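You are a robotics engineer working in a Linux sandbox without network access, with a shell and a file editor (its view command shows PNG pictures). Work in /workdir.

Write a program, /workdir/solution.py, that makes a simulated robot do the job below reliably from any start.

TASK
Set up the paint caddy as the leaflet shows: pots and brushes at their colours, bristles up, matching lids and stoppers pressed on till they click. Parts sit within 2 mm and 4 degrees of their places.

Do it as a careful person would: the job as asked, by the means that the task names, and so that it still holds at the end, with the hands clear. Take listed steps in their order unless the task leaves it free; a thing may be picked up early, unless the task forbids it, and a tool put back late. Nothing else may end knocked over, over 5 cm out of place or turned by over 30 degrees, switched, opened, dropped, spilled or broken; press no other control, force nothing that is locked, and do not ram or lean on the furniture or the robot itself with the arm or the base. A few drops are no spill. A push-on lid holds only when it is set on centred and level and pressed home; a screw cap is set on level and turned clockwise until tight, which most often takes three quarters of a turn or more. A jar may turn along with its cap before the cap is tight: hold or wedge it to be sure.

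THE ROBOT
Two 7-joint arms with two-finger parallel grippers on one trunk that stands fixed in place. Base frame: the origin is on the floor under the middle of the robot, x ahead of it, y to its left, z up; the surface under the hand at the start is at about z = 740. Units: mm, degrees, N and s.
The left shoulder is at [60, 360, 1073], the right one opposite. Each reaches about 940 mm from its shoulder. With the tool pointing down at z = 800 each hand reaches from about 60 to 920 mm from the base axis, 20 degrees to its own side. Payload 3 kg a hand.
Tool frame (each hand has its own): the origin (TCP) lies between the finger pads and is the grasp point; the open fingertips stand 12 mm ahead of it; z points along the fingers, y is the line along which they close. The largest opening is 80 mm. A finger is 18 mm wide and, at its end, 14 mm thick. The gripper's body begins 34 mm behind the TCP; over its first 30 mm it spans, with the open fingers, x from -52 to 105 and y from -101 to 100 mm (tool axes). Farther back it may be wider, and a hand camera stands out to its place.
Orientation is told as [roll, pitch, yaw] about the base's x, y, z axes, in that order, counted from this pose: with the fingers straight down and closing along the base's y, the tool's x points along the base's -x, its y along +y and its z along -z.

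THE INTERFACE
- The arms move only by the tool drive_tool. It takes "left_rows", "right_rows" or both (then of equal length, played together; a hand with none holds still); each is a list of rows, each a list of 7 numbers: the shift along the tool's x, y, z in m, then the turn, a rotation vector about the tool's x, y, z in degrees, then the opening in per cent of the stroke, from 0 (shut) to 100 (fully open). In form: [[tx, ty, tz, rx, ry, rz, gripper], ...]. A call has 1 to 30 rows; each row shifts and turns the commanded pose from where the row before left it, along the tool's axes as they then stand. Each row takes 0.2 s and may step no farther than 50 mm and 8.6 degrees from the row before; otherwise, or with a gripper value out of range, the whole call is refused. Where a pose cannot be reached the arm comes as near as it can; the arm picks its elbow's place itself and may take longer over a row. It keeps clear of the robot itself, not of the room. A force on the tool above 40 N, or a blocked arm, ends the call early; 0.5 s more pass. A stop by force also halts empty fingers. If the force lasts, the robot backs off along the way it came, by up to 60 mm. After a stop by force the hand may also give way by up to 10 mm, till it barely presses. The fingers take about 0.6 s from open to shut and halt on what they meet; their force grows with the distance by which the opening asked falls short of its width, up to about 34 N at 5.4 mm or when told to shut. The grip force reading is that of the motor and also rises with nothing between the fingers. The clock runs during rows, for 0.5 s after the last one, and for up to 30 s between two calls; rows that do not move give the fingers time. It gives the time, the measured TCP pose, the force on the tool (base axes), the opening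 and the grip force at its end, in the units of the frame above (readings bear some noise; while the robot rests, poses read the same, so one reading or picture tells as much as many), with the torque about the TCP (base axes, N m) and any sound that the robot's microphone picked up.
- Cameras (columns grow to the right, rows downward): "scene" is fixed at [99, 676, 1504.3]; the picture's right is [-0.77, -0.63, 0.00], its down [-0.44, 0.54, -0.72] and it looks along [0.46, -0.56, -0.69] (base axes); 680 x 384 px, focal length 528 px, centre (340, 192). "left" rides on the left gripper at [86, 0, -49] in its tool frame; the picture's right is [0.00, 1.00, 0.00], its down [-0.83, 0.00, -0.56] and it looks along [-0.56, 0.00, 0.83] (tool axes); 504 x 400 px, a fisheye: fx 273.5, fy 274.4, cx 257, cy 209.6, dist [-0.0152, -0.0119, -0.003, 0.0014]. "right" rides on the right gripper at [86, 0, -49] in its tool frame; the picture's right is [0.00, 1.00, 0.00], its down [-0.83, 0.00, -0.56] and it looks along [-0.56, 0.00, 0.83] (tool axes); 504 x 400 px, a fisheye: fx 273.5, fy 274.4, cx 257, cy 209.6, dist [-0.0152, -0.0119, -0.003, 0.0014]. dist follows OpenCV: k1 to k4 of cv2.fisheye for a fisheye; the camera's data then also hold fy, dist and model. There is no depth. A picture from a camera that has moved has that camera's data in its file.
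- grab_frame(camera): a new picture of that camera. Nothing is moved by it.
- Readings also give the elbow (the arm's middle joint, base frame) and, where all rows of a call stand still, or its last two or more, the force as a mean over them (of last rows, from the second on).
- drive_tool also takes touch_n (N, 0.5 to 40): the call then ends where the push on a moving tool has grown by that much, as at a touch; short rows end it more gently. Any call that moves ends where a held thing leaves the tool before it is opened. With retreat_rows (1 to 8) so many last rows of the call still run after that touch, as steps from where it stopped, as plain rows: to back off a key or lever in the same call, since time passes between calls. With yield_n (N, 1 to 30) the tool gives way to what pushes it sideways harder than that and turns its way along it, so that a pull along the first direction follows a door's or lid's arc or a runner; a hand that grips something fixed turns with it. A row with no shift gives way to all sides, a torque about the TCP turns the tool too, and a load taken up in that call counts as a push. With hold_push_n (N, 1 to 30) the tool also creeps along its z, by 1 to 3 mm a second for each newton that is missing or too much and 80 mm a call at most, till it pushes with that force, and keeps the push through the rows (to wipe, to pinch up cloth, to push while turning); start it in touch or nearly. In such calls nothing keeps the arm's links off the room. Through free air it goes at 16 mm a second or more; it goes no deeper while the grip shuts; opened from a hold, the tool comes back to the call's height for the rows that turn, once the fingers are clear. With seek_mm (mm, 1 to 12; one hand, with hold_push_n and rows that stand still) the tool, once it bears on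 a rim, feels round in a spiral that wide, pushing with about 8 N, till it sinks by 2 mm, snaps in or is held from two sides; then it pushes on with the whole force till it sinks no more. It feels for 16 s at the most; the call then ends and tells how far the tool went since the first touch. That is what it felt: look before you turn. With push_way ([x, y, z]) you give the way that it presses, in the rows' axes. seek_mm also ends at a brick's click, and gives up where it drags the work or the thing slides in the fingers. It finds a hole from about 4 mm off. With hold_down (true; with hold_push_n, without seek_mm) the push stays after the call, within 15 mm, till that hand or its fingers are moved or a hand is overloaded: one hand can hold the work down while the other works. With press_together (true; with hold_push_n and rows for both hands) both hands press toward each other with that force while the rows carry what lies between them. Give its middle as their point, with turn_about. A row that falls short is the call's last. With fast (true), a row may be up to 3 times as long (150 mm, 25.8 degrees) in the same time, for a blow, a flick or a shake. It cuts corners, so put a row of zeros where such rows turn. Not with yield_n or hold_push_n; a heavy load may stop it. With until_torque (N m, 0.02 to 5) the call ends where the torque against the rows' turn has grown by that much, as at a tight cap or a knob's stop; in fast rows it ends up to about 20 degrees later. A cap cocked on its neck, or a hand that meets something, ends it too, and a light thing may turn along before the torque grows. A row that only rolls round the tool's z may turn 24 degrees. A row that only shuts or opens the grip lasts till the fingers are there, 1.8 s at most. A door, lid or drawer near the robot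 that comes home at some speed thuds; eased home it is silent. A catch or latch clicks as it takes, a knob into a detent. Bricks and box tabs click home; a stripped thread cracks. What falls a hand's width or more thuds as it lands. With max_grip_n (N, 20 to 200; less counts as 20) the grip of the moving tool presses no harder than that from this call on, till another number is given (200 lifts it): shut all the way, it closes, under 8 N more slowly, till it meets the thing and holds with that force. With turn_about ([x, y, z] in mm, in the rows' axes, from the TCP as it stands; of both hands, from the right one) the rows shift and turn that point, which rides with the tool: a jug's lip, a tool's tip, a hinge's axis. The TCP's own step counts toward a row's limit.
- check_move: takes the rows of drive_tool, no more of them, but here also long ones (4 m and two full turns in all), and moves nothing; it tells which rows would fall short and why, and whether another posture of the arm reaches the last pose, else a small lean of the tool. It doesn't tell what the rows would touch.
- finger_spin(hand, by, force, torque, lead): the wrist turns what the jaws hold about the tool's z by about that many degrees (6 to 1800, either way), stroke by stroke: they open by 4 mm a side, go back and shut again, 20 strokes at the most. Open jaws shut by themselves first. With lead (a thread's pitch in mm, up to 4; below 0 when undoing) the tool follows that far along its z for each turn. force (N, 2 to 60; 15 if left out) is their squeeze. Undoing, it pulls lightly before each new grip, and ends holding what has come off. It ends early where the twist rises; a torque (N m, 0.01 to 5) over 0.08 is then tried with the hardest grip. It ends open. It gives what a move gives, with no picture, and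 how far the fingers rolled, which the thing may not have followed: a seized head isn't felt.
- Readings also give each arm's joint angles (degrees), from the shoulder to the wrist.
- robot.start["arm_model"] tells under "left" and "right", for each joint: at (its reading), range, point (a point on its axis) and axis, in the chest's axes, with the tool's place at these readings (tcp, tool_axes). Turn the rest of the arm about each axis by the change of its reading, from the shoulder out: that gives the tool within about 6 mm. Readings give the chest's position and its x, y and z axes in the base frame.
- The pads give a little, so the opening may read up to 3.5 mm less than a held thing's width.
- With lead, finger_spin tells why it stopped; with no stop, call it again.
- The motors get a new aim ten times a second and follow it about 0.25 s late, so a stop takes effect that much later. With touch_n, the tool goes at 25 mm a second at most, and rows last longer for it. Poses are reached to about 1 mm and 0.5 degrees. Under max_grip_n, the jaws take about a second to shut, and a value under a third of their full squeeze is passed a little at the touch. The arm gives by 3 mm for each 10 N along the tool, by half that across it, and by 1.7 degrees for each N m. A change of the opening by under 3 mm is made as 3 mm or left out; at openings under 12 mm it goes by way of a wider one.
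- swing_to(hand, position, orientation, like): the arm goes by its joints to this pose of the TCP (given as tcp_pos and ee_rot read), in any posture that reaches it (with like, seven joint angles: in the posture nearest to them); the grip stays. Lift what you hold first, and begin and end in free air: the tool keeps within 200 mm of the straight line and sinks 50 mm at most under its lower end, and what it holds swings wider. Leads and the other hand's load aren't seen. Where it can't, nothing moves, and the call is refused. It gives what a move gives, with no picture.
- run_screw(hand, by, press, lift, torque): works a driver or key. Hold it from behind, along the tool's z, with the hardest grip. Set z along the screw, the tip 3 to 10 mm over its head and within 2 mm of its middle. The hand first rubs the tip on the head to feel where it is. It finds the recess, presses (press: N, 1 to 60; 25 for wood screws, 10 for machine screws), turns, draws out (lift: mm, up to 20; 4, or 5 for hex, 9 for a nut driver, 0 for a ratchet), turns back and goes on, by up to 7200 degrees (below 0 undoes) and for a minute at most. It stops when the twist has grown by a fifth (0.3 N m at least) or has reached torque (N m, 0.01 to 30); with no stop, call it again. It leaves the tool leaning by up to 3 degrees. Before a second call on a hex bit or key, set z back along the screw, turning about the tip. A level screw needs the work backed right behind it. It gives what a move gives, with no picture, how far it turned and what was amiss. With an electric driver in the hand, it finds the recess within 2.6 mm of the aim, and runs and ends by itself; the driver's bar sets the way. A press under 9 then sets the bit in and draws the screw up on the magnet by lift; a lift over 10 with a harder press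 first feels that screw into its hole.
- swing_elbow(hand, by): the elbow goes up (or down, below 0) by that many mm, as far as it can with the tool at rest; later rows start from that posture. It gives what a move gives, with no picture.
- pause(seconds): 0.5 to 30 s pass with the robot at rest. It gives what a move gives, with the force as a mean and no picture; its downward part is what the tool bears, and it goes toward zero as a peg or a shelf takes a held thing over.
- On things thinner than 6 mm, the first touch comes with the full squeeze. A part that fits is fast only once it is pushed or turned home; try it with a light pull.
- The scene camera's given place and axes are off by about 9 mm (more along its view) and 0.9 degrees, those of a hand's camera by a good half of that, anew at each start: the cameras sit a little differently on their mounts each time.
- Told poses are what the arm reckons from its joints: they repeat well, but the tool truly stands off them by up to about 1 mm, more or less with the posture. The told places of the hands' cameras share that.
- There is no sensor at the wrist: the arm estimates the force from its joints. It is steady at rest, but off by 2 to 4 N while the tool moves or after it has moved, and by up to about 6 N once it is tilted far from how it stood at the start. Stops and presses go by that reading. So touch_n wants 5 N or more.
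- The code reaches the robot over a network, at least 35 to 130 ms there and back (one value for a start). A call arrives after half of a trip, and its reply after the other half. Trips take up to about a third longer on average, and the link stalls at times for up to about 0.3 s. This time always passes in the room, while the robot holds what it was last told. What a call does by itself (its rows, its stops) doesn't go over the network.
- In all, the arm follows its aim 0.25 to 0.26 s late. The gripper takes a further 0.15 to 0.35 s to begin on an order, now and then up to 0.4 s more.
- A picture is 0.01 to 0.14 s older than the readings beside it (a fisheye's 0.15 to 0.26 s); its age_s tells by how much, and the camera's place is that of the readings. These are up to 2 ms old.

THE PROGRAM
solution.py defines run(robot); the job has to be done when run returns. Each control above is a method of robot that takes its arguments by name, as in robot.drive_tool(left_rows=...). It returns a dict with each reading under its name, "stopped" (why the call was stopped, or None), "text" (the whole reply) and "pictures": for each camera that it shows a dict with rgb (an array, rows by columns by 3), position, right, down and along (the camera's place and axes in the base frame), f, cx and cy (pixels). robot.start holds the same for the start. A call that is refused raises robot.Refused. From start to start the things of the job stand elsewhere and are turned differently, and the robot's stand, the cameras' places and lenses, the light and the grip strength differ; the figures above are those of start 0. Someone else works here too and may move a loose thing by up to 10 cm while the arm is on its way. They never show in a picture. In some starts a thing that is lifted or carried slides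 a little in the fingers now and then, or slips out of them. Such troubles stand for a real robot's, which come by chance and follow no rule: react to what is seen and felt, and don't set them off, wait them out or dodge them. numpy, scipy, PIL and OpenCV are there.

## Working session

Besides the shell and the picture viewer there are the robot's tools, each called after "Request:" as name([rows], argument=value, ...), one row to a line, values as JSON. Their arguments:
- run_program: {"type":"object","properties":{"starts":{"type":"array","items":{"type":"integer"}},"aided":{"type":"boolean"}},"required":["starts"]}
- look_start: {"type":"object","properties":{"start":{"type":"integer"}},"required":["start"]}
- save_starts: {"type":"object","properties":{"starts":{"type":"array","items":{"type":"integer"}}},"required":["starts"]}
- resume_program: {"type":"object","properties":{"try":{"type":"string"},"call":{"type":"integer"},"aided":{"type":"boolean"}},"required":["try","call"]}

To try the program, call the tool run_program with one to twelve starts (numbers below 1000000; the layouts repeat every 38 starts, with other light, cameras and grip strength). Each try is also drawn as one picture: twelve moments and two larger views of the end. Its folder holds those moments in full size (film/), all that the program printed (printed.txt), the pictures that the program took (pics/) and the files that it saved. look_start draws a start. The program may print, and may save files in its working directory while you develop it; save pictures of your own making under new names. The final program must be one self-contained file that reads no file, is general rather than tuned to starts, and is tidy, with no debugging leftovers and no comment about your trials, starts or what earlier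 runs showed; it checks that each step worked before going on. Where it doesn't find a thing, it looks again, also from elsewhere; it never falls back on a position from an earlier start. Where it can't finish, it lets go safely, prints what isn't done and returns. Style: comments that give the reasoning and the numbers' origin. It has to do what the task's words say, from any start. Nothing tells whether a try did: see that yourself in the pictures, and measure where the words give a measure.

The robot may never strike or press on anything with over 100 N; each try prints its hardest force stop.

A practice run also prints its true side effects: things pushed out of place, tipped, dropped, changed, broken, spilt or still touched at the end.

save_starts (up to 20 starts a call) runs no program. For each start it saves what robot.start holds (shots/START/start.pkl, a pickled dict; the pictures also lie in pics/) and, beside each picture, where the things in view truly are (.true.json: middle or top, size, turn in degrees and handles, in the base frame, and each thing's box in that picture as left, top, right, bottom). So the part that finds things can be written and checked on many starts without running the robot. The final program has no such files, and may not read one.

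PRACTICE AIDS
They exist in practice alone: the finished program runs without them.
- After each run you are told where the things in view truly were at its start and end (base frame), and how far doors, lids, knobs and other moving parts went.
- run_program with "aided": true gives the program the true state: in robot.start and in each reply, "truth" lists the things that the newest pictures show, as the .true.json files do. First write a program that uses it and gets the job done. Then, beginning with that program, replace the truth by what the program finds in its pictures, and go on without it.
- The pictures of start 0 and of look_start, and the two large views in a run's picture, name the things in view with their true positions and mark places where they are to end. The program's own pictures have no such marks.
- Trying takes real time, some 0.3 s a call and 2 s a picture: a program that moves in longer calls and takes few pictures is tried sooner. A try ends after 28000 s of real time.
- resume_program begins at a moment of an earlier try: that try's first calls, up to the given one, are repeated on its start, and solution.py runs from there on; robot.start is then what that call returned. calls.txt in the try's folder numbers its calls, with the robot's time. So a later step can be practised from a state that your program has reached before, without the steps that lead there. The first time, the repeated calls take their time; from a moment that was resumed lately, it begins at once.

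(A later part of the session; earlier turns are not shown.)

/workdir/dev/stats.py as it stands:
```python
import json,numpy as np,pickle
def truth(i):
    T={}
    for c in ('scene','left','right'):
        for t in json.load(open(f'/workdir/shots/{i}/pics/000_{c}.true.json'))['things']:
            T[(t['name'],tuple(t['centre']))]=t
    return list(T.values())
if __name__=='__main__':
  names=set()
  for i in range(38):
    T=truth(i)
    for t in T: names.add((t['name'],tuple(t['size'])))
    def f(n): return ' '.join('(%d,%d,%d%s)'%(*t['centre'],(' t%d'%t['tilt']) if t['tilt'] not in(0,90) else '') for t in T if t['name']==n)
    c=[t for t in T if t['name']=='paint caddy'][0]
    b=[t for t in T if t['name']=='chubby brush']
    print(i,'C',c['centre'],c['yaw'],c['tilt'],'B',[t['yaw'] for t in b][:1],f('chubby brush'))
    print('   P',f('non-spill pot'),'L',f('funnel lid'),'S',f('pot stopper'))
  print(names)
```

View /workdir/v/a.png

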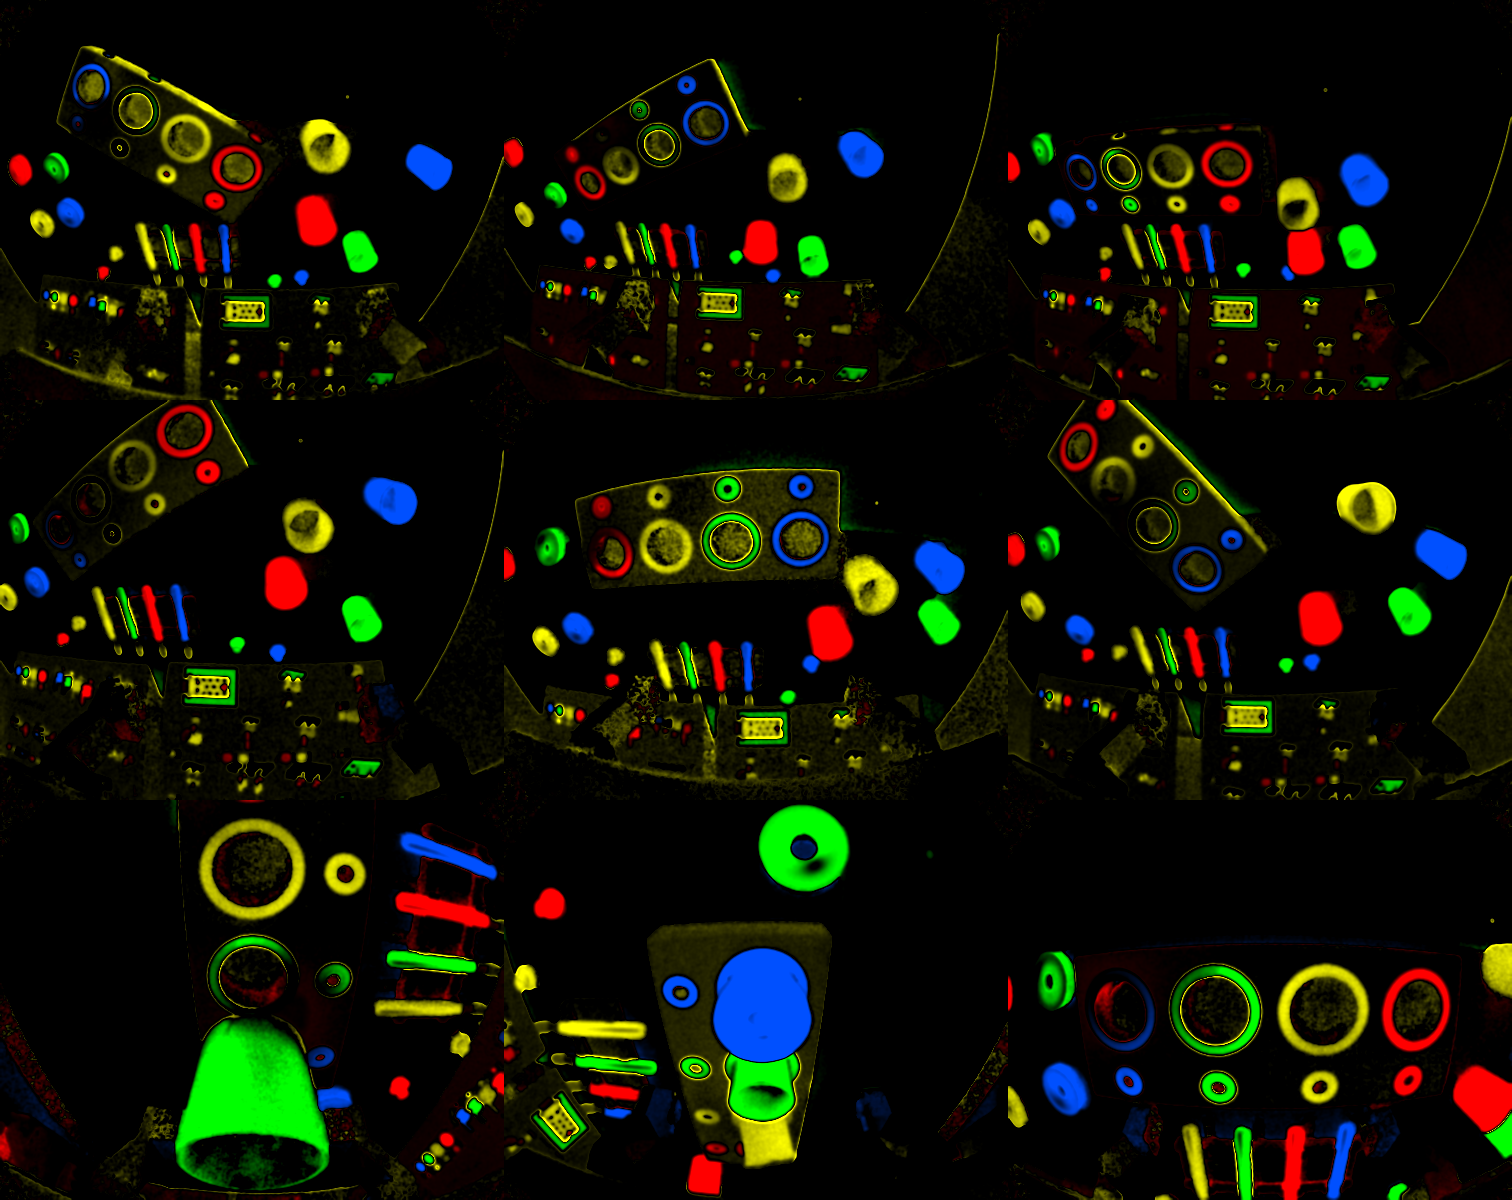

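```bash
cd /workdir && ls . src dev runs && cat src/a_geometry.py
```

```text
.:
dev
pics
runs
shots
solution.py
src
start0
v

dev:
base.py
cam.py
e1.py
e2.py
e3.py
m_cam_cl.pk
m_cam_cr.pk
m_tool_cl.pk
m_tool_cr.pk
mont.py
mounts1.pk
off.py
show.py
stats.py
t1.py
t2.py
t3.py
t4.py
t5.py
t6.py

runs:
002_start1
004_start0
005_start1
006_start1
007_start1
008_start1

src:
a_geometry.py
b_vision.py
"""Set up the paint caddy in the leaflet's order: pots, lids, stoppers, brushes.

Outline
  1. Find the caddy by its coloured rings and use it as a target to calibrate both hand cameras.
  2. Find each part by fitting its outline, and map the bare table and the leaflets' foot line.
  3. For each part: look again, grip it, pass it to the other hand if it has to be turned or is out of
     reach, measure how it sits in the fingers, feel it into its place, and check it there by sight.
Units are mm, N and radians unless a name says degrees; places are in the base frame.
"""
import itertools

import cv2
import numpy as np
from scipy.spatial.transform import Rotation

HANDS = ("left", "right")
OTHER = {"left": "right", "right": "left"}
SIDE = {"left": 1, "right": -1}
COLOURS = ("blue", "green", "yellow", "red")      # order of the rings along the caddy, as in the leaflet
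KINDS = ("pot", "lid", "stopper", "brush")        # steps 2 to 5 of the leaflet
UP = np.array([0.0, 0.0, 1.0])
TABLE_Z = 740.0                                   # from the robot's description
MAT_Z = TABLE_Z + 6.0                             # the work mat is 6 mm thick

# Parts as stacks of cones (radius below, radius above, from, to), the foot at 0; measured in side views.
PROFILES = {
    "pot": [(23.0, 24.05, 0, 1.5), (24.05, 26.0, 1.5, 58)],
    "lid": [(28.7, 28.7, 0, 15)],
    "stopper": [(9.7, 9.7, 0, 8), (13.3, 13.3, 8, 10.5), (7.3, 7.3, 10.5, 24)],
    "brush": [(5.0, 6.4, 0, 2), (6.4, 6.4, 2, 102), (5.6, 5.6, 102, 121), (6.2, 5.0, 121, 143)],
}
HANDLE_CONES = 2            # only the brush's handle is coloured; ferrule and bristles follow
# The caddy's frame: origin in the middle of its top, y along the row of holes; measured in pictures.
CADDY_SIZE = (120.0, 310.0, 30.0)
HOLE_PITCH = 76.0
POT_HOLE = (-16.0, 25.1, 32.0)                    # x, radius of the hole, outer radius of its ring
BRUSH_HOLE = (42.1, 6.5, 13.4)
# Height of each part's foot over the caddy's top when it is home; felt by putting the parts in.
SEAT = {"pot": -22.0, "lid": 24.3, "stopper": 28.0, "brush": -22.0}
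LEAFLET_SLOPE = np.radians(60)                    # the leaflets' easels, measured in a side view


class Trouble(Exception):
    """A step did not work; the caller looks again and tries anew."""


# ---------------------------------------------------------------------------------------------- geometry

def unit(v):
    return v / np.maximum(np.linalg.norm(v, axis=-1, keepdims=True), 1e-12)


def turn(rotvec):
    return Rotation.from_rotvec(rotvec).as_matrix()


def degrees_between(a, b):
    return np.degrees(np.arccos(np.clip(unit(a) @ unit(b), -1, 1)))


def swing(a, b):
    """Rotation vector of the least turn that takes direction a to direction b."""
    axis = np.cross(a, b)
    if np.linalg.norm(axis) < 1e-9 and a @ b < 0:
        axis = np.cross(a, [0.6, 0.8, 0.0] if abs(a[2]) > 0.5 else UP) * 1e-9
    return unit(axis * 1e6) * np.arctan2(np.linalg.norm(axis), a @ b)


class Pose:
    """A place p and three axes, the columns of R."""

    def __init__(self, p=(0, 0, 0), R=np.eye(3)):
        self.p, self.R = np.array(p, float), np.array(R, float)

    @staticmethod
    def along(p, axis):
        return Pose(p, turn(swing(UP, unit(np.asarray(axis, float)))))

    @property
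    def z(self):
        return self.R[:, 2]

    def __matmul__(self, other):
        return Pose(self.place(other.p), self.R @ other.R)

    def inverse(self):
        return Pose(-self.p @ self.R, self.R.T)

    def place(self, points):
        return np.asarray(points) @ self.R.T + self.p

    def local(self, points):
        return (np.asarray(points) - self.p) @ self.R

    def moved(self, shift):
        return Pose(self.p + shift, self.R)

    def nudged(self, shift, rotvec, pivot):
        R = turn(rotvec)
        return Pose(pivot + R @ (self.p - pivot) + shift, R @ self.R)

    def spun(self, angle):
        return Pose(self.p, self.R @ turn([0, 0, angle]))

    def degrees_to(self, other):
        return np.degrees(np.arccos(np.clip((np.trace(self.R.T @ other.R) - 1) / 2, -1, 1)))


def circle(radius, spacing):
    """Unit vectors round z, so many that they lie `spacing` apart at that radius."""
    a = np.linspace(0, 2 * np.pi, max(12, int(2 * np.pi * radius / spacing)), endpoint=False)
    return np.stack([np.cos(a), np.sin(a), 0 * a], 1)


class Turned:
    """A solid of revolution about its pose's z."""

    def __init__(self, cones, pose, colour=None):
        self.cones, self.pose, self.colour = cones, pose, colour
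        self.length = cones[-1][3]
        self.radius = max(max(c[:2]) for c in cones)
        self.extent = np.hypot(self.radius, self.length / 2)

    @property
    def middle(self):
        return self.pose.p + self.pose.z * self.length / 2

    def gap(self, points):
        """Distance of each point from the solid, below zero inside it."""
        q = self.pose.local(points)
        rho, h = np.hypot(q[..., 0], q[..., 1]), q[..., 2]
        best = np.inf
        for r0, r1, h0, h1 in self.cones:
            out, over = rho - np.interp(h, (h0, h1), (r0, r1)), np.maximum(h0 - h, h - h1)
            best = np.minimum(best, np.hypot(out.clip(0), over.clip(0)) + np.maximum(out, over).clip(None, 0))
        return best

    def depth(self, eye, rays, grow=0.0, cones=None):
        """Roughly how far each ray runs till it meets the solid; inf for a miss."""
        e, d = self.pose.local(eye), rays @ self.pose.R
        rise = np.where(np.abs(d[..., 2]) < 1e-9, 1e-9, d[..., 2])
        flat = np.maximum(d[..., 0] ** 2 + d[..., 1] ** 2, 1e-12)
        nearest = -(d[..., :2] @ e[:2]) / flat
        miss2 = e[:2] @ e[:2] - flat * nearest ** 2
        best = np.full(rise.shape, np.inf)
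        for r0, r1, h0, h1 in cones or self.cones:
            ta, tb = (h0 - grow - e[2]) / rise, (h1 + grow - e[2]) / rise
            t0, t1 = np.minimum(ta, tb), np.maximum(ta, tb)
            for t in (t0, t1, np.clip(nearest, t0, t1)):
                r = np.interp(e[2] + t * rise, (h0, h1), (r0, r1)) + grow
                hit = (miss2 + flat * (t - nearest) ** 2 < r * r) & (t > 0)
                entry = np.maximum(t0, nearest - np.sqrt(np.maximum(r * r - miss2, 0) / flat))
                best = np.where(hit, np.minimum(best, entry), best)
        return best

    def skin(self, spacing=5.0):
        rings = [circle(r, spacing) * r + h * UP for r0, r1, h0, h1 in self.cones
                 for r, h in np.linspace((r0, h0), (r1, h1), int((h1 - h0) / spacing) + 2)]
        return np.vstack(rings)


class Part(Turned):
    def __init__(self, kind, colour, pose=None):
        super().__init__(PROFILES[kind], pose, colour)
        self.kind = kind
        self.painted = self.cones[:HANDLE_CONES] if kind == "brush" else self.cones
        self.hand = None        # the hand that holds it
        self.hold = None        # its pose in that hand's tool frame
        self.home = False       # put in its place

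    def __str__(self):
        return f"{self.colour} {self.kind}"

    def at(self, pose):
        return Part(self.kind, self.colour, pose)

    def outline(self, eye):
        """Points on the edge of the coloured silhouette, their outward normals, and the colour's index."""
        e = self.pose.local(eye)
        points, normals = [], []
        for cone in self.painted:
            r0, r1, h0, h1 = cone
            limit = r0 + (r1 - r0) / (h1 - h0) * (e[2] - h0)        # the cone's radius at the eye's height
            ring = circle(r1, 1.5)
            facing = ring @ e > limit
            P, T = [], []
            for r, h, cap_facing in ((r0, h0, e[2] < h0), (r1, h1, e[2] > h1)):
                rim = ring[facing != cap_facing]
                P.append(rim * r + h * UP)
                T.append(np.cross(UP, rim))
            if abs(limit) < np.hypot(*e[:2]) and h1 - h0 > 4:
                for sign in (1, -1):
                    a = np.arctan2(e[1], e[0]) + sign * np.arccos(limit / np.hypot(*e[:2]))
                    out = np.array([np.cos(a), np.sin(a), 0])
                    line = np.linspace(out * r0 + h0 * UP, out * r1 + h1 * UP, int((h1 - h0) / 1.5) + 2)[1:-1]
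                    P.append(line)
                    T.append(np.tile(line[-1] - line[0], (len(line), 1)))
            P, T = np.vstack(P), np.vstack(T)
            n = unit(np.cross(T, P - e))
            n *= np.sign(np.sum(n * (P - (h0 + h1) / 2 * UP), 1))[:, None]
            # Keep what has no more of the part just outside it.
            free = np.isinf(self.depth(eye, unit(P + 0.6 * n - e) @ self.pose.R.T))
            points.append(P[free])
            normals.append(n[free])
        points = np.vstack(points)
        return self.pose.place(points), np.vstack(normals) @ self.pose.R.T, \
            np.full(len(points), COLOURS.index(self.colour))


class Boxes:
    """A solid made of boxes, each (x0, x1, y0, y1, z0, z1) in its pose's frame."""
    colour = None

    def __init__(self, boxes, pose):
        boxes = np.array(boxes, float)
        self.low, self.high, self.pose = boxes[:, 0::2], boxes[:, 1::2], pose
        self.extent = np.linalg.norm(self.high.max(0) - self.low.min(0)) / 2

    @property
    def middle(self):
        return self.pose.place((self.high.max(0) + self.low.min(0)) / 2)

    def gap(self, points):
        q = self.pose.local(points)[..., None, :]
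        d = np.maximum(self.low - q, q - self.high)
        return (np.linalg.norm(d.clip(0), axis=-1) + d.max(-1).clip(None, 0)).min(-1)

    def depth(self, eye, rays, grow=0.0):
        e, d = self.pose.local(eye), rays @ self.pose.R
        d = np.where(np.abs(d) < 1e-9, 1e-9, d)
        best = np.full(d.shape[:-1], np.inf)
        for low, high in zip(self.low - grow, self.high + grow):
            ta, tb = (low - e) / d, (high - e) / d
            t0, t1 = np.minimum(ta, tb).max(-1), np.maximum(ta, tb).min(-1)
            best = np.where((t0 < t1) & (t0 > 0), np.minimum(best, t0), best)
        return best

    def skin(self, spacing):
        faces = []
        for low, high in zip(self.low, self.high):
            axes = [np.linspace(a, b, int(np.ceil((b - a) / spacing)) + 1) for a, b in zip(low, high)]
            grid = np.stack(np.meshgrid(*axes, indexing="ij"), -1).reshape(-1, 3)
            faces.append(grid[((grid == low) | (grid == high)).any(1)])
        return np.vstack(faces)


class Caddy(Boxes):
    def __init__(self, pose):
        x, y, z = CADDY_SIZE
        super().__init__([(-x / 2, x / 2, -y / 2, y / 2, -z, 0)], pose)

    @staticmethod
    def hole(colour, spec):
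        return np.array([spec[0], (COLOURS.index(colour) - 1.5) * HOLE_PITCH, 0.0])

    def seat(self, part):
        """The pose of that part when it is home."""
        spec = BRUSH_HOLE if part.kind == "brush" else POT_HOLE
        return self.pose @ Pose(self.hole(part.colour, spec) + SEAT[part.kind] * UP)

    def rings(self):
        return [Turned([(spec[2], spec[2], 0, 0.1)], self.pose @ Pose(self.hole(colour, spec)), colour)
                for colour in COLOURS for spec in (POT_HOLE, BRUSH_HOLE)]

    def outline(self, eye):
        """Both edges of each ring; the normals point away from the paint."""
        points, normals, paints = [], [], []
        for colour, spec in itertools.product(COLOURS, (POT_HOLE, BRUSH_HOLE)):
            for radius, sign in ((spec[1], -1), (spec[2], 1)):
                out = circle(radius, 2.5)
                P = self.pose.place(self.hole(colour, spec) + radius * out)
                out = out @ self.pose.R.T
                n = unit(np.cross(np.cross(self.pose.z, out), P - eye))
                points.append(P)
                normals.append(n * sign * np.sign(np.sum(n * out, 1))[:, None])
                paints.append(np.full(len(P), COLOURS.index(colour)))
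        return np.vstack(points), np.vstack(normals), np.concatenate(paints)


# The hand in its tool frame, from the robot's description and side views of it.
FINGERTIP = 12.0            # the fingertips stand this far ahead of the TCP
PAD_MIDDLE = 3.0            # the pads run from -5.5 to 12
HAND_BODY = [(-13, 13, -101, 101, -46, -34), (-22, 22, -102, 102, -100, -46), (-32, 32, -45, 45, -107, -52),
             (-52, -22, -18, 18, -87, -45)]
CAMERA_BODY = [(66, 90, -16, 16, -80, -50), (86, 108, -16, 16, -88, -44), (30, 70, -7, 7, -102, -68)]
WRIST_BODY = [(-45, 45, -45, 45, -290, -107), (-75, 75, -75, 75, -145, -110)]
CAMERA_MOUNT = Pose((86, 0, -49), Rotation.from_matrix(
    np.array([[0, 1, 0], [-0.827, 0, -0.562], [-0.562, 0, 0.827]]).T).as_matrix())


def finger_boxes(opening):
    """Each finger: the pad with its steel, the slanting shank, and the root."""
    w = opening / 2
    spans = ((9, w, w + 15, -6, FINGERTIP), (9.5, w + 8, w + 22, -16, -6), (11, w + 10, w + 28, -34, -16))
    return [(-x, x, *sorted((s * y0, s * y1)), z0, z1) for x, y0, y1, z0, z1 in spans for s in (1, -1)]
```

```bash
cd /workdir && cat src/b_vision.py && cat dev/off.py && cat dev/t6.py
```

```text
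# ------------------------------------------------------------------------------------------------ vision

def sample(image, uv):
    uv = np.asarray(uv, np.float32)
    flat = uv.reshape(-1, 2)
    rows = -(-len(flat) // 1000)                    # cv2.remap wants a map of modest width
    grid = np.resize(flat, (rows, 1000, 2))
    out = cv2.remap(image, grid, None, cv2.INTER_LINEAR, borderMode=cv2.BORDER_CONSTANT)
    return out.reshape(rows * 1000, -1)[:len(flat)].reshape(uv.shape[:-1] + image.shape[2:])


class Camera:
    """A hand's fisheye camera: its mount, colour balance and the ray of each pixel."""

    def __init__(self, picture):
        self.mount = CAMERA_MOUNT
        self.focal = np.array([picture["f"], picture["fy"]])
        self.centre = np.array([picture["cx"], picture["cy"]])
        self.dist = np.array(picture["dist"])
        rows, columns = picture["rgb"].shape[:2]
        d = (np.stack(np.meshgrid(np.arange(columns), np.arange(rows)), -1) - self.centre) / self.focal
        angles = np.linspace(0, 1.4, 500)
        theta = np.interp(np.linalg.norm(d, axis=-1), self.bent(angles), angles)[..., None]
        self.rays = np.concatenate([unit(d) * np.sin(theta), np.cos(theta)], -1)
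        # The lens leaves the corners black, and the picture's border is no edge of a thing.
        lit = (picture["rgb"].max(-1) > 12) | (theta[..., 0] < 0.85)
        self.usable = cv2.erode(np.pad(lit, 1).astype(np.uint8), np.ones((11, 11)))[1:-1, 1:-1].astype(np.float32)
        self.balance = self.white_balance(picture["rgb"])

    def bent(self, theta):
        return theta * (1 + sum(k * theta ** (2 * i + 2) for i, k in enumerate(self.dist)))

    @staticmethod
    def white_balance(rgb):
        """Gains that give the lit table its mean colour over many cameras (red and blue 0.81 of green)."""
        r, g, b = np.moveaxis(cv2.blur(rgb.astype(np.float32), (5, 5)), -1, 0)
        table = (g > 40) & (r > 0.6 * g) & (r < 0.93 * g) & (b > 0.6 * g) & (b < 0.95 * g)
        if table.mean() < 0.03:
            return np.ones(3, np.float32)
        table &= g >= np.median(g[table])
        return np.float32([0.81 / np.median(r[table] / g[table]), 1, 0.81 / np.median(b[table] / g[table])])


class View:
    """One picture, with the hand's pose at that time and the solids of the robot that may hide things."""

    def __init__(self, camera, rgb, tool, robot_solids):
        self.camera, self.tool, self.robot_solids = camera, tool, robot_solids
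        self.rgb = cv2.GaussianBlur(rgb.astype(np.float32) * camera.balance, (0, 0), 0.7)
        r, g, b = np.moveaxis(cv2.GaussianBlur(self.rgb, (0, 0), 0.7), -1, 0)
        # How much each pixel looks like each paint: about 0.6 on the paint, 0.3 under glare, and 0 on the
        # grey mat, the pale green table and the wood. The 10 keeps the grain of dark pixels down.
        self.paint = [np.clip(x, 0, 0.6).astype(np.float32) for x in (
            np.minimum(b - r, 3 * (b - g)) / (b + 10) - 0.15,
            1.4 * (np.minimum(g - r, 2 * (g - b)) / (g + 10) - 0.26),
            1.4 * (g - b - np.maximum(1.3 * (r - g), 3 * (g - r))) / (r + 10),
            (r - g - np.abs(g - b)) / (r + 10))]

    @property
    def eye(self):
        return self.tool @ self.camera.mount

    def pixels(self, points):
        q = self.eye.local(points)
        theta = np.arctan2(np.linalg.norm(q[..., :2], axis=-1), q[..., 2]).clip(0, 1.4)
        return unit(q[..., :2]) * self.camera.bent(theta)[..., None] * self.camera.focal + self.camera.centre

    def sees(self, points, solids=()):
        """Which points lie in the picture with neither the robot nor one of these solids before them."""
        eye = self.eye.p
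        rays, far = unit(points - eye), np.linalg.norm(points - eye, axis=-1)
        seen = sample(self.camera.usable, self.pixels(points)) > 0.9
        for solid in self.robot_solids:
            seen &= solid.depth(eye, rays, 1.5) > far + 3       # the dark pads give no edge close behind it
        for solid in solids:
            seen &= solid.depth(eye, rays, 1.0 if solid.colour else 0.0) > far - 1.5
        return seen

    def edges(self, points, normals, paints, span):
        """How far along each normal (mm) the paint ends, whether it was found, and the pixels per mm."""
        start = self.pixels(points)
        way = self.pixels(points + normals) - start
        scale = np.linalg.norm(way, axis=1)
        reach = np.maximum(span * scale, 1.5)
        half = int(min(reach.max(), 40) * 2) + 8
        steps = np.arange(-half, half + 1) * 0.5
        uv = start[:, None] + steps[:, None] * unit(way)[:, None]
        like = np.zeros(uv.shape[:2], np.float32)
        for k in np.unique(paints):
            like[paints == k] = sample(self.paint[k], uv[paints == k])
        means = cv2.blur(like, (5, 1))
        drop = np.roll(means, 4, 1) - np.roll(means, -4, 1)
        allowed = (np.abs(steps) <= reach[:, None]) & (np.abs(steps) <= (half - 8) * 0.5)
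        at = np.where(allowed, drop * (1 - 0.3 * np.abs(steps) / reach[:, None]), -1).argmax(1)
        row = np.arange(len(at))[:, None]
        # The ratio above leans toward the darker side of an edge, so the plain colour step places it.
        window = at[:, None] + np.arange(-7, 8)
        rgb = sample(self.rgb, uv[row, window])
        contrast = rgb[:, :3].mean(1) - rgb[:, -3:].mean(1)
        slope = np.einsum("nsc,nc->ns", rgb[:, :-2] - rgb[:, 2:], unit(contrast))
        weight = (slope - 0.4 * slope.max(1, keepdims=True)).clip(0) + 1e-9
        found = (weight * steps[window[:, 1:-1]]).sum(1) / weight.sum(1)
        good = (drop[row[:, 0], at] > 0.09) & (np.linalg.norm(contrast, axis=1) > 8)
        return found / scale, good, scale


def fit(thing, views, others, spans, spread, axes=np.eye(3), calibrate=False):
    """Move `thing` till its outline lies on the edges in the views; returns the share of it that does.

    spans: how far (mm) edges are sought, round by round. spread: how far off the first guess may be, three
    shifts (mm) and three turns (degrees) in `axes`. With `calibrate` the cameras' mounts are fitted too.
    """
    cameras = list({id(v.camera): v.camera for v in views}.values()) if calibrate else []
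    # Each of several views may be off by itself, as the told tool pose is: 0.3 mm and 0.06 degrees.
    wobble = [0.3] * 3 + [np.radians(0.06)] * 3 if len(views) > 1 else [1e-3] * 3 + [1e-6] * 3
    sigma = np.r_[spread[:3], np.radians(spread[3:]), ([8] * 3 + [0.02] * 3) * len(cameras), wobble * len(views)]
    first_view = 6 + 6 * len(cameras)
    total = np.zeros(len(sigma))
    agree = 0.0
    for span in spans:
        pivot = thing.middle
        blocks, offsets, expected = [], [], 0
        for i, view in enumerate(views):
            eye = view.eye
            P, n, paints = thing.outline(eye.p)
            keep = view.sees(P, others) if len(P) else np.zeros(0, bool)
            for other in others:            # before something of its own colour a part has no edge
                if other.colour and isinstance(thing, Part) and other.colour == thing.colour:
                    keep &= np.isinf(other.depth(eye.p, unit(P - eye.p), 2.0))
            if not keep.any():
                continue
            expected += keep.sum()
            offset, good, scale = view.edges(P[keep], n[keep], paints[keep], span)
            P, n, offset, scale = P[keep][good], n[keep][good], offset[good], scale[good]
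            J = np.zeros((len(P), len(sigma)))
            J[:, :6] = np.hstack([n @ axes, np.cross(P - pivot, n) @ axes])
            of_camera = -np.hstack([n @ eye.R, np.cross(P - eye.p, n) @ eye.R])
            J[:, first_view + 6 * i:first_view + 6 * i + 6] = of_camera
            if calibrate:
                k = 6 + 6 * cameras.index(view.camera)
                J[:, k:k + 6] = of_camera
            blocks.append(J * scale[:, None])
            offsets.append(offset * scale)
        if sum(map(len, offsets)) < 12:
            return 0.0
        J, offset = np.vstack(blocks) * sigma, np.concatenate(offsets)          # in pixels
        step = np.zeros(len(sigma))
        for width in np.geomspace(max(np.percentile(np.abs(offset), 75), 0.7), 0.7, 8):
            # Neighbouring points err alike, so each counts as if its error were a whole pixel.
            w = 1 / (1 + ((offset - J @ step) / width) ** 2) ** 2 * (0.7 / width) ** 2
            step = np.linalg.solve((J.T * w) @ J + np.eye(len(sigma)), (J.T * w) @ offset - total)
        agree = np.sum(np.abs(offset - J @ step) < 1.0) / expected
        total[:first_view] += step[:first_view]
        step *= sigma
        thing.pose = thing.pose.nudged(axes @ step[:3], axes @ step[3:6], pivot)
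        for k, camera in enumerate(cameras, 1):
            camera.mount = camera.mount @ Pose(step[6 * k:6 * k + 3], turn(step[6 * k + 3:6 * k + 6]))
    return agree


def plan_grid(cell):
    """Points (x, y, 0) that cover all of the table within the arms' reach."""
    x, y = np.meshgrid(np.arange(200, 1050, cell), np.arange(-750, 850, cell), indexing="ij")
    return np.stack([x, y, 0 * x], -1).astype(float)


def search_caddy(view, top_z):
    """The best match (score, pose) of the eight rings in a view, with the caddy's top at about top_z."""
    cell = 3.0
    grid = plan_grid(cell)
    uv = view.pixels(grid + top_z * UP)
    seen = sample(view.camera.usable, uv)
    rho = np.hypot(*np.mgrid[-15:16, -15:16]) * cell
    maps = []
    for (k, colour), spec in itertools.product(enumerate(COLOURS), (POT_HOLE, BRUSH_HOLE)):
        ring, around = (rho > spec[1]) & (rho < spec[2]), (rho > spec[2] + 3) & (rho < spec[2] + 10)
        kernel = (ring / ring.sum() - around / around.sum()).astype(np.float32)
        response = cv2.filter2D(sample(view.paint[k], uv).clip(0, 0.3) / 0.3 * seen, -1, kernel)
        maps.append((Caddy.hole(colour, spec), cv2.dilate(response, np.ones((3, 3))) * 0.7 + response * 0.3))
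    best = (-np.inf, None)
    for yaw in np.radians(np.arange(0, 360, 2.5)):
        R = turn(yaw * UP)
        score = sum(np.roll(m, -np.rint((R @ hole)[:2] / cell).astype(int), (0, 1)) for hole, m in maps) / len(maps)
        at = np.unravel_index(score.argmax(), score.shape)
        if score[at] > best[0]:
            best = (score[at], Pose(grid[at] + top_z * UP, R))
    return best
import pickle,glob,sys,time,json
exec(''.join(open(f).read() for f in sorted(glob.glob('/workdir/src/[a-d]_*.py'))))
np.set_printoptions(suppress=True,precision=2,linewidth=170)
R0=np.diag([-1.,1,-1])
def tp(st,h): return Pose(st[h+'_tcp_pos'],Rotation.from_euler('xyz',st[h+'_ee_rot'],degrees=True).as_matrix()@R0)
def mkview(cam,pic,st,h): return View(cam,pic['rgb'],tp(st,h),[Boxes(finger_boxes(st[k+'_width'])+HAND_BODY,tp(st,k)) for k in HANDS])
def old(cams,f):
    r=pickle.load(open(f,'rb')); h,p=list(r['pictures'].items())[0]; return mkview(cams[h],p,r['state'],h)
def cams_of(i):
    s=pickle.load(open(f'/workdir/shots/{i}/start.pkl','rb')); return {h:Camera(s['pictures'][h]) for h in HANDS},s
def draw(view,things,others=(),sc=2,crop=None):
    im=cv2.resize(np.ascontiguousarray((255*(view.rgb.clip(0,255)/255)**.8)[...,::-1]).astype('u1'),None,fx=sc,fy=sc,interpolation=cv2.INTER_CUBIC)
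    for t in things:
        P,n,k=t.outline(view.eye.p)
        if not len(P): continue
        s=view.sees(P,[o for o in others if o is not t]); off,g,scl=view.edges(P,n,k,1.0)
        for u,a,b,o in zip(view.pixels(P),s,g,off*scl):
            cv2.circle(im,tuple(np.rint((u+.5)*sc-.5).astype(int).tolist()),1 if sc>1.5 else 0,(255,255,255) if a and b and abs(o)<1 else (255,0,255) if a else (90,90,0),-1)
    if crop:
        u=np.rint(view.pixels(things[0].middle)*sc).astype(int); im=cv2.getRectSubPix(im,(crop,crop),(float(u[0]),float(u[1])))
    return im
def mont(ims,cols,name='a'):
    H=max(i.shape[0] for i in ims);W=max(i.shape[1] for i in ims)
    ims=[cv2.copyMakeBorder(i,0,H-i.shape[0],0,W-i.shape[1],0) for i in ims]
    while len(ims)%cols: ims.append(np.zeros_like(ims[0]))
    cv2.imwrite(f'/workdir/v/{name}.png',np.vstack([np.hstack(ims[i:i+cols]) for i in range(0,len(ims),cols)]))
def paintim(v):
    im=np.zeros(v.rgb.shape,'f4')
    for p,c in zip(v.paint,[(255,80,0),(0,255,0),(0,255,255),(0,0,255)]): im+=p[...,None]/.6*np.float32(c)
    return im.clip(0,255).astype('u1')
exec(open('/workdir/dev/off.py').read())
from stats import truth
ims=[]
for i in range(38):
    cams,s=cams_of(i); c=[t for t in truth(i) if t['name']=='paint caddy'][0]; o=[]
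    for h in HANDS:
        v=mkview(cams[h],s['pictures'][h],s,h); t=time.time()
        sc,p=search_caddy(v,776); yaw=np.degrees(np.arctan2(p.R[1,0],p.R[0,0]))
        o.append('%.2f d=%3.0f yaw %4.0f'%(sc,np.linalg.norm(p.p[:2]-c['centre'][:2]),(yaw-90-c['yaw']+180)%360-180))
        if i in(2,3,5,13,27,29) and h=='left': ims.append(paintim(v))
    print(i,o,end='\n' if i%2 else '  ')
print(time.time()-t)
cams,s=cams_of(1); D='/workdir/runs/008_start1/'
vs=[old(cams,D+f'c{h}{k}.pkl') for h in 'lr' for k in range(6)]
cad=Caddy(search_caddy(vs[0],776)[1]); print(cad.pose.p)
for sp in ([8,8,6],[4,3],[2,1.5,1]):
    t=time.time(); print(fit(cad,vs,[],sp,[20,20,5,3,3,5],calibrate=True),cad.pose.p,np.degrees(Rotation.from_matrix(cad.pose.R).as_rotvec()),time.time()-t)
    for h in HANDS: m=CAMERA_MOUNT.inverse()@cams[h].mount; print(h,m.p,np.degrees(Rotation.from_matrix(m.R).as_rotvec()))
pickle.dump({h:(cams[h].mount.p,cams[h].mount.R) for h in HANDS},open('/workdir/dev/mounts1.pk','wb'))
ims+=[paintim(old(cams,D+n+'.pkl')) for n in ('pothover1','lidon0','cl5')]
mont(ims,3)
```

```bash
cd /workdir && cat dev/base.py && cat dev/e3.py && cat dev/stats.py | head -30 && cat dev/show.py
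```

```text
import numpy as np, cv2, pickle, time
from scipy.spatial.transform import Rotation as Rot
R0=np.diag([-1.,1,-1]); SIDE={'left':1,'right':-1}
def rpy(r,p,y): return Rot.from_euler('xyz',[r,p,y],degrees=True).as_matrix()@R0
def rotv(v): return Rot.from_rotvec(v).as_matrix()
def split(h,R):
    z=R[:,2]; ax=np.cross([0,0,-1.],z); n=np.linalg.norm(ax)
    sw=ax/max(n,1e-9)*np.arctan2(n,-z[2])
    Y=rotv(-sw)@R@R0; yaw=np.arctan2(Y[1,0],Y[0,0]); mid=-SIDE[h]*np.radians(65)
    return np.r_[sw[:2],(yaw-mid+np.pi)%(2*np.pi)-np.pi+mid]
def join(a): return rotv([a[0],a[1],0])@rotv([0,0,a[2]])@R0
def lookat(target,dist,yaw,tilt):
    R=rpy(0,tilt,yaw)
    along=R@np.array([-.562,0,.827])
    cam=np.array(target)-along*dist
    return cam-R@np.array([86,0,-49]),R
class Bot:
    def __init__(s,robot):
        s.r=robot; s.last=robot.start; s.g={'left':100,'right':100}; s.n=0; s.log=[]
        s.cmd={h:s.pose(h) for h in SIDE}
    def pose(s,h):
        return np.array(s.last[h+'_tcp_pos'],float), rpy(*s.last[h+'_ee_rot'])
    def rows(s,h,p,R,step=40,ang=7.5):
        p0,Ra=s.cmd[h]; p=np.array(p,float); a0,a1=split(h,Ra),split(h,R)
        n=max(1,int(np.ceil(max(np.linalg.norm(p-p0)/step,np.degrees(np.linalg.norm(a1-a0))/ang))))
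        out=[]; Rp=Ra
        for i in range(1,n+1):
            Ri=join(a0+(a1-a0)*i/n)
            out.append([*(Rp.T@(p-p0)/n/1000),*Rot.from_matrix(Rp.T@Ri).as_rotvec(degrees=True),s.g[h]]); Rp=Ri
        return [[float(x) for x in r] for r in out]
    def drive(s,h,rows,**k):
        s.last=s.r.drive_tool(**{h+'_rows':rows},**k)
        s.log.append({a:b for a,b in s.last.items() if a not in('truth','pictures')}); pickle.dump(s.log,open('log.pk','wb'))
        p,R=s.cmd[h]
        for r in rows: p=p+R@np.array(r[:3])*1000; R=R@rotv(np.radians(r[3:6]))
        s.cmd[h]=s.pose(h) if s.last['stopped'] or 'hold_push_n' in k else (p,R)
        return s.last
    def move(s,h,p,R,step=40,g=None,must=True,**k):
        if g is not None: s.g[h]=g
        rows=s.rows(h,p,R,step)
        if not k: rows+=[[0,0,0,0,0,0,s.g[h]]]*2
        for i in range(0,len(rows),30): s.drive(h,rows[i:i+30],**k)
        q,Q=s.pose(h); e=np.degrees(Rot.from_matrix(Q@R.T).as_rotvec())
        if k or s.last['stopped'] or np.linalg.norm(q-p)>3: print(h[0],np.round(p,1),'at',q,np.round(e,1),'F',s.last[h+'_force'],'w',s.last[h+'_width'],(s.last['stopped'] or '')[:90],s.last['clock'])
        extra=[l for l in s.last['text'].split('\n') if not l.startswith(('clock','left_','right_','chest')) and 'joints allow' not in l]
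        if extra: print('   >>',extra)
        if must and not k and (np.linalg.norm(q-p)>15 or np.linalg.norm(e)>8): raise RuntimeError('short')
    def grip(s,h,g,**k):
        s.g[h]=g; s.drive(h,[[0,0,0,0,0,0,g]],**k)
        print(h,'grip',g,s.last[h+'_width'],s.last[h+'_gripper_force'],s.last['stopped'])
    def snap(s,h,name):
        r=s.r.grab_frame(camera=h)
        r['state']=s.log[-1]
        pickle.dump(r,open(f'{name}.pkl','wb'))
        return r
    def tr(s,name,near):
        T=[t for t in s.r.grab_frame(camera='scene')['truth'] if name in t['name']]
        t=min(T,key=lambda t:np.linalg.norm(np.array(t['centre'])-near)); print('   TRUE',t['name'],t['centre'],t['tilt'],t['foot_top_z'])
    def say(s,h):
        print('   ',s.pose(h)[0],s.last[h+'_force'],s.last[h+'_width'],[l for l in s.last['text'].split('\n') if not l.startswith(('clock','left_','right_','chest')) and 'joints allow' not in l],[k for k in s.last if not k.startswith(('clock','left_','right_','chest','text','truth','pictures','stopped'))])
PARK={'left':[400,480,1000],'right':[400,-480,1000]}
def run(robot):
    b=Bot(robot); D=rpy(0,0,0)
    def pick(h,x,y,z,R,g):
        b.move(h,[x,y,900],R,g=g); b.move(h,[x,y,z],R,step=25); b.grip(h,0); b.move(h,[x,y,900],R)
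    def show(h,nm,dz):
        o='left' if h=='right' else 'right'; s=SIDE[h]
        b.move(h,[520,100*s,980],rpy(0,0,-90*s))
        b.move(o,*lookat([520,100*s,980-dz],165,90*s,-56)); b.snap(o,nm+'_side'); b.snap(h,nm+'_own')
        b.move(h,[520,100*s,1000],rpy(0,0,-90*s)@rotv([0,-0.9,0])); b.snap(o,nm+'_under')
        b.move(o,PARK[o],D); b.move(h,[520,100*s,980],D)
    def press(h,f,n=10,**k):
        b.drive(h,[[0,0,0,0,0,0,b.g[h]]]*n,hold_push_n=f,**k); print('press',f); b.say(h)
    b.move('right',PARK['right'],D)
    # calibration views with translations
    for h,s in (('left',1),('right',-1)):
        for k,(x,y,z,yaw,tilt) in enumerate([(540,170*(s>0)+40*(s<0),900,0,0),(600,20*(s>0)-40*(s<0),900,0,15),(470,90,930,0,-15),(580,100,890,-90*s,0),(560,90,890,-170*s,15),(590,100,880,0,22)]):
            b.move(h,[x,y,z],rpy(0,tilt,yaw)); b.snap(h,f'c{h[0]}{k}')
        b.move(h,PARK[h],D)
    Y=rpy(0,0,-90)
    for i,(px,py,hy,dx) in enumerate([(616,429,-9,0),(720,408,67,2),(525,342,143,3.5)]):
        pick('left',px,py,795,D,100)
        if i==0: show('left','pot',20)
        b.move('left',[564+dx,hy,900],Y); b.snap('left',f'pothover{i}'); b.move('left',[564+dx,hy,832],Y)
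        b.move('left',[564+dx,hy,790],Y,step=5,touch_n=8); b.tr('pot',[564,hy,780])
        b.grip('left',90); b.move('left',[564,hy,900],Y); b.snap('left',f'potin{i}'); b.tr('pot',[564,hy,780])
    b.move('left',PARK['left'],D)
    Y=rpy(0,0,90)
    for i,(px,py,hy,dx) in enumerate([(655,-117,-9,0),(539,-105,67,2)]):
        R=D if i==0 else rpy(0,0,80)
        pick('right',px,py,761,R,95)
        if i==0: show('right','lid',8)
        b.move('right',[564,hy+dx,890],Y); b.snap('right',f'lidhover{i}'); b.move('right',[564,hy+dx,835],Y)
        b.move('right',[564,hy+dx,805],Y,step=5,touch_n=6); b.tr('lid',[564,hy,810])
        for f in (10,20,30): press('right',f)
        b.tr('lid',[564,hy,810])
        b.grip('right',95); b.move('right',[564,hy,890],Y); b.snap('right',f'lidon{i}'); b.tr('lid',[564,hy,810])
    for i,(px,py,hy,dx) in enumerate([(741,-85,-9,0),(806,-19,67,2)]):
        if i==1: break
        pick('right',px,py,772.5,D,50)
        if i==0: show('right','stop',12)
        b.move('right',[564,hy+dx,890],Y); b.snap('right',f'stophover{i}'); b.move('right',[564,hy+dx,845],Y)
        b.move('right',[564,hy+dx,805],Y,step=5,touch_n=6); b.tr('stop',[564,hy,810])
        for f in (10,20,30): press('right',f)
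        b.grip('right',50); b.move('right',[564,hy,890],Y); b.snap('right',f'stopon{i}'); b.tr('stop',[564,hy,810])
    b.move('right',PARK['right'],D)
    pick('left',739,128,768,D,40); b.snap('left','brush_own'); b.tr('brush',[739,128,900])
    b.move('left',[520,100,980],D); b.move('right',*lookat([520,100,980],240,90,-56)); b.snap('right','brush_side')
    b.move('right',PARK['right'],D)
    b.move('left',[739,128,900],D); b.move('left',[739,128,769],D); b.grip('left',40); b.move('left',[739,128,900],D)
import json,numpy as np,pickle
def truth(i):
    T={}
    for c in ('scene','left','right'):
        for t in json.load(open(f'/workdir/shots/{i}/pics/000_{c}.true.json'))['things']:
            T[(t['name'],tuple(t['centre']))]=t
    return list(T.values())
if __name__=='__main__':
  names=set()
  for i in range(38):
    T=truth(i)
    for t in T: names.add((t['name'],tuple(t['size'])))
    def f(n): return ' '.join('(%d,%d,%d%s)'%(*t['centre'],(' t%d'%t['tilt']) if t['tilt'] not in(0,90) else '') for t in T if t['name']==n)
    c=[t for t in T if t['name']=='paint caddy'][0]
    b=[t for t in T if t['name']=='chubby brush']
    print(i,'C',c['centre'],c['yaw'],c['tilt'],'B',[t['yaw'] for t in b][:1],f('chubby brush'))
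    print('   P',f('non-spill pot'),'L',f('funnel lid'),'S',f('pot stopper'))
  print(names)
import sys,pickle,cv2,numpy as np
# usage: show.py out scale cols files...
out,sc,cols=sys.argv[1],float(sys.argv[2]),int(sys.argv[3])
ims=[]
for f in sys.argv[4:]:
    if f.endswith('.pkl'):
        r=pickle.load(open(f,'rb')); 
        im=(list(r['pictures'].values())[0]['rgb'] if 'pictures' in r else r['rgb'])[...,::-1]
    else: im=cv2.imread(f)
    im=cv2.resize(im,None,fx=sc,fy=sc,interpolation=cv2.INTER_CUBIC if sc>=1 else cv2.INTER_AREA)
    cv2.putText(im,f.split('/')[-1][:-4],(4,16),0,0.55,(0,255,255),1)
    ims.append(im)
H=max(i.shape[0] for i in ims);W=max(i.shape[1] for i in ims)
ims=[cv2.copyMakeBorder(i,0,H-i.shape[0],0,W-i.shape[1],0) for i in ims]
while len(ims)%cols: ims.append(np.zeros_like(ims[0]))
cv2.imwrite('/workdir/v/'+out+'.png',np.vstack([np.hstack(ims[i:i+cols]) for i in range(0,len(ims),cols)]))
```

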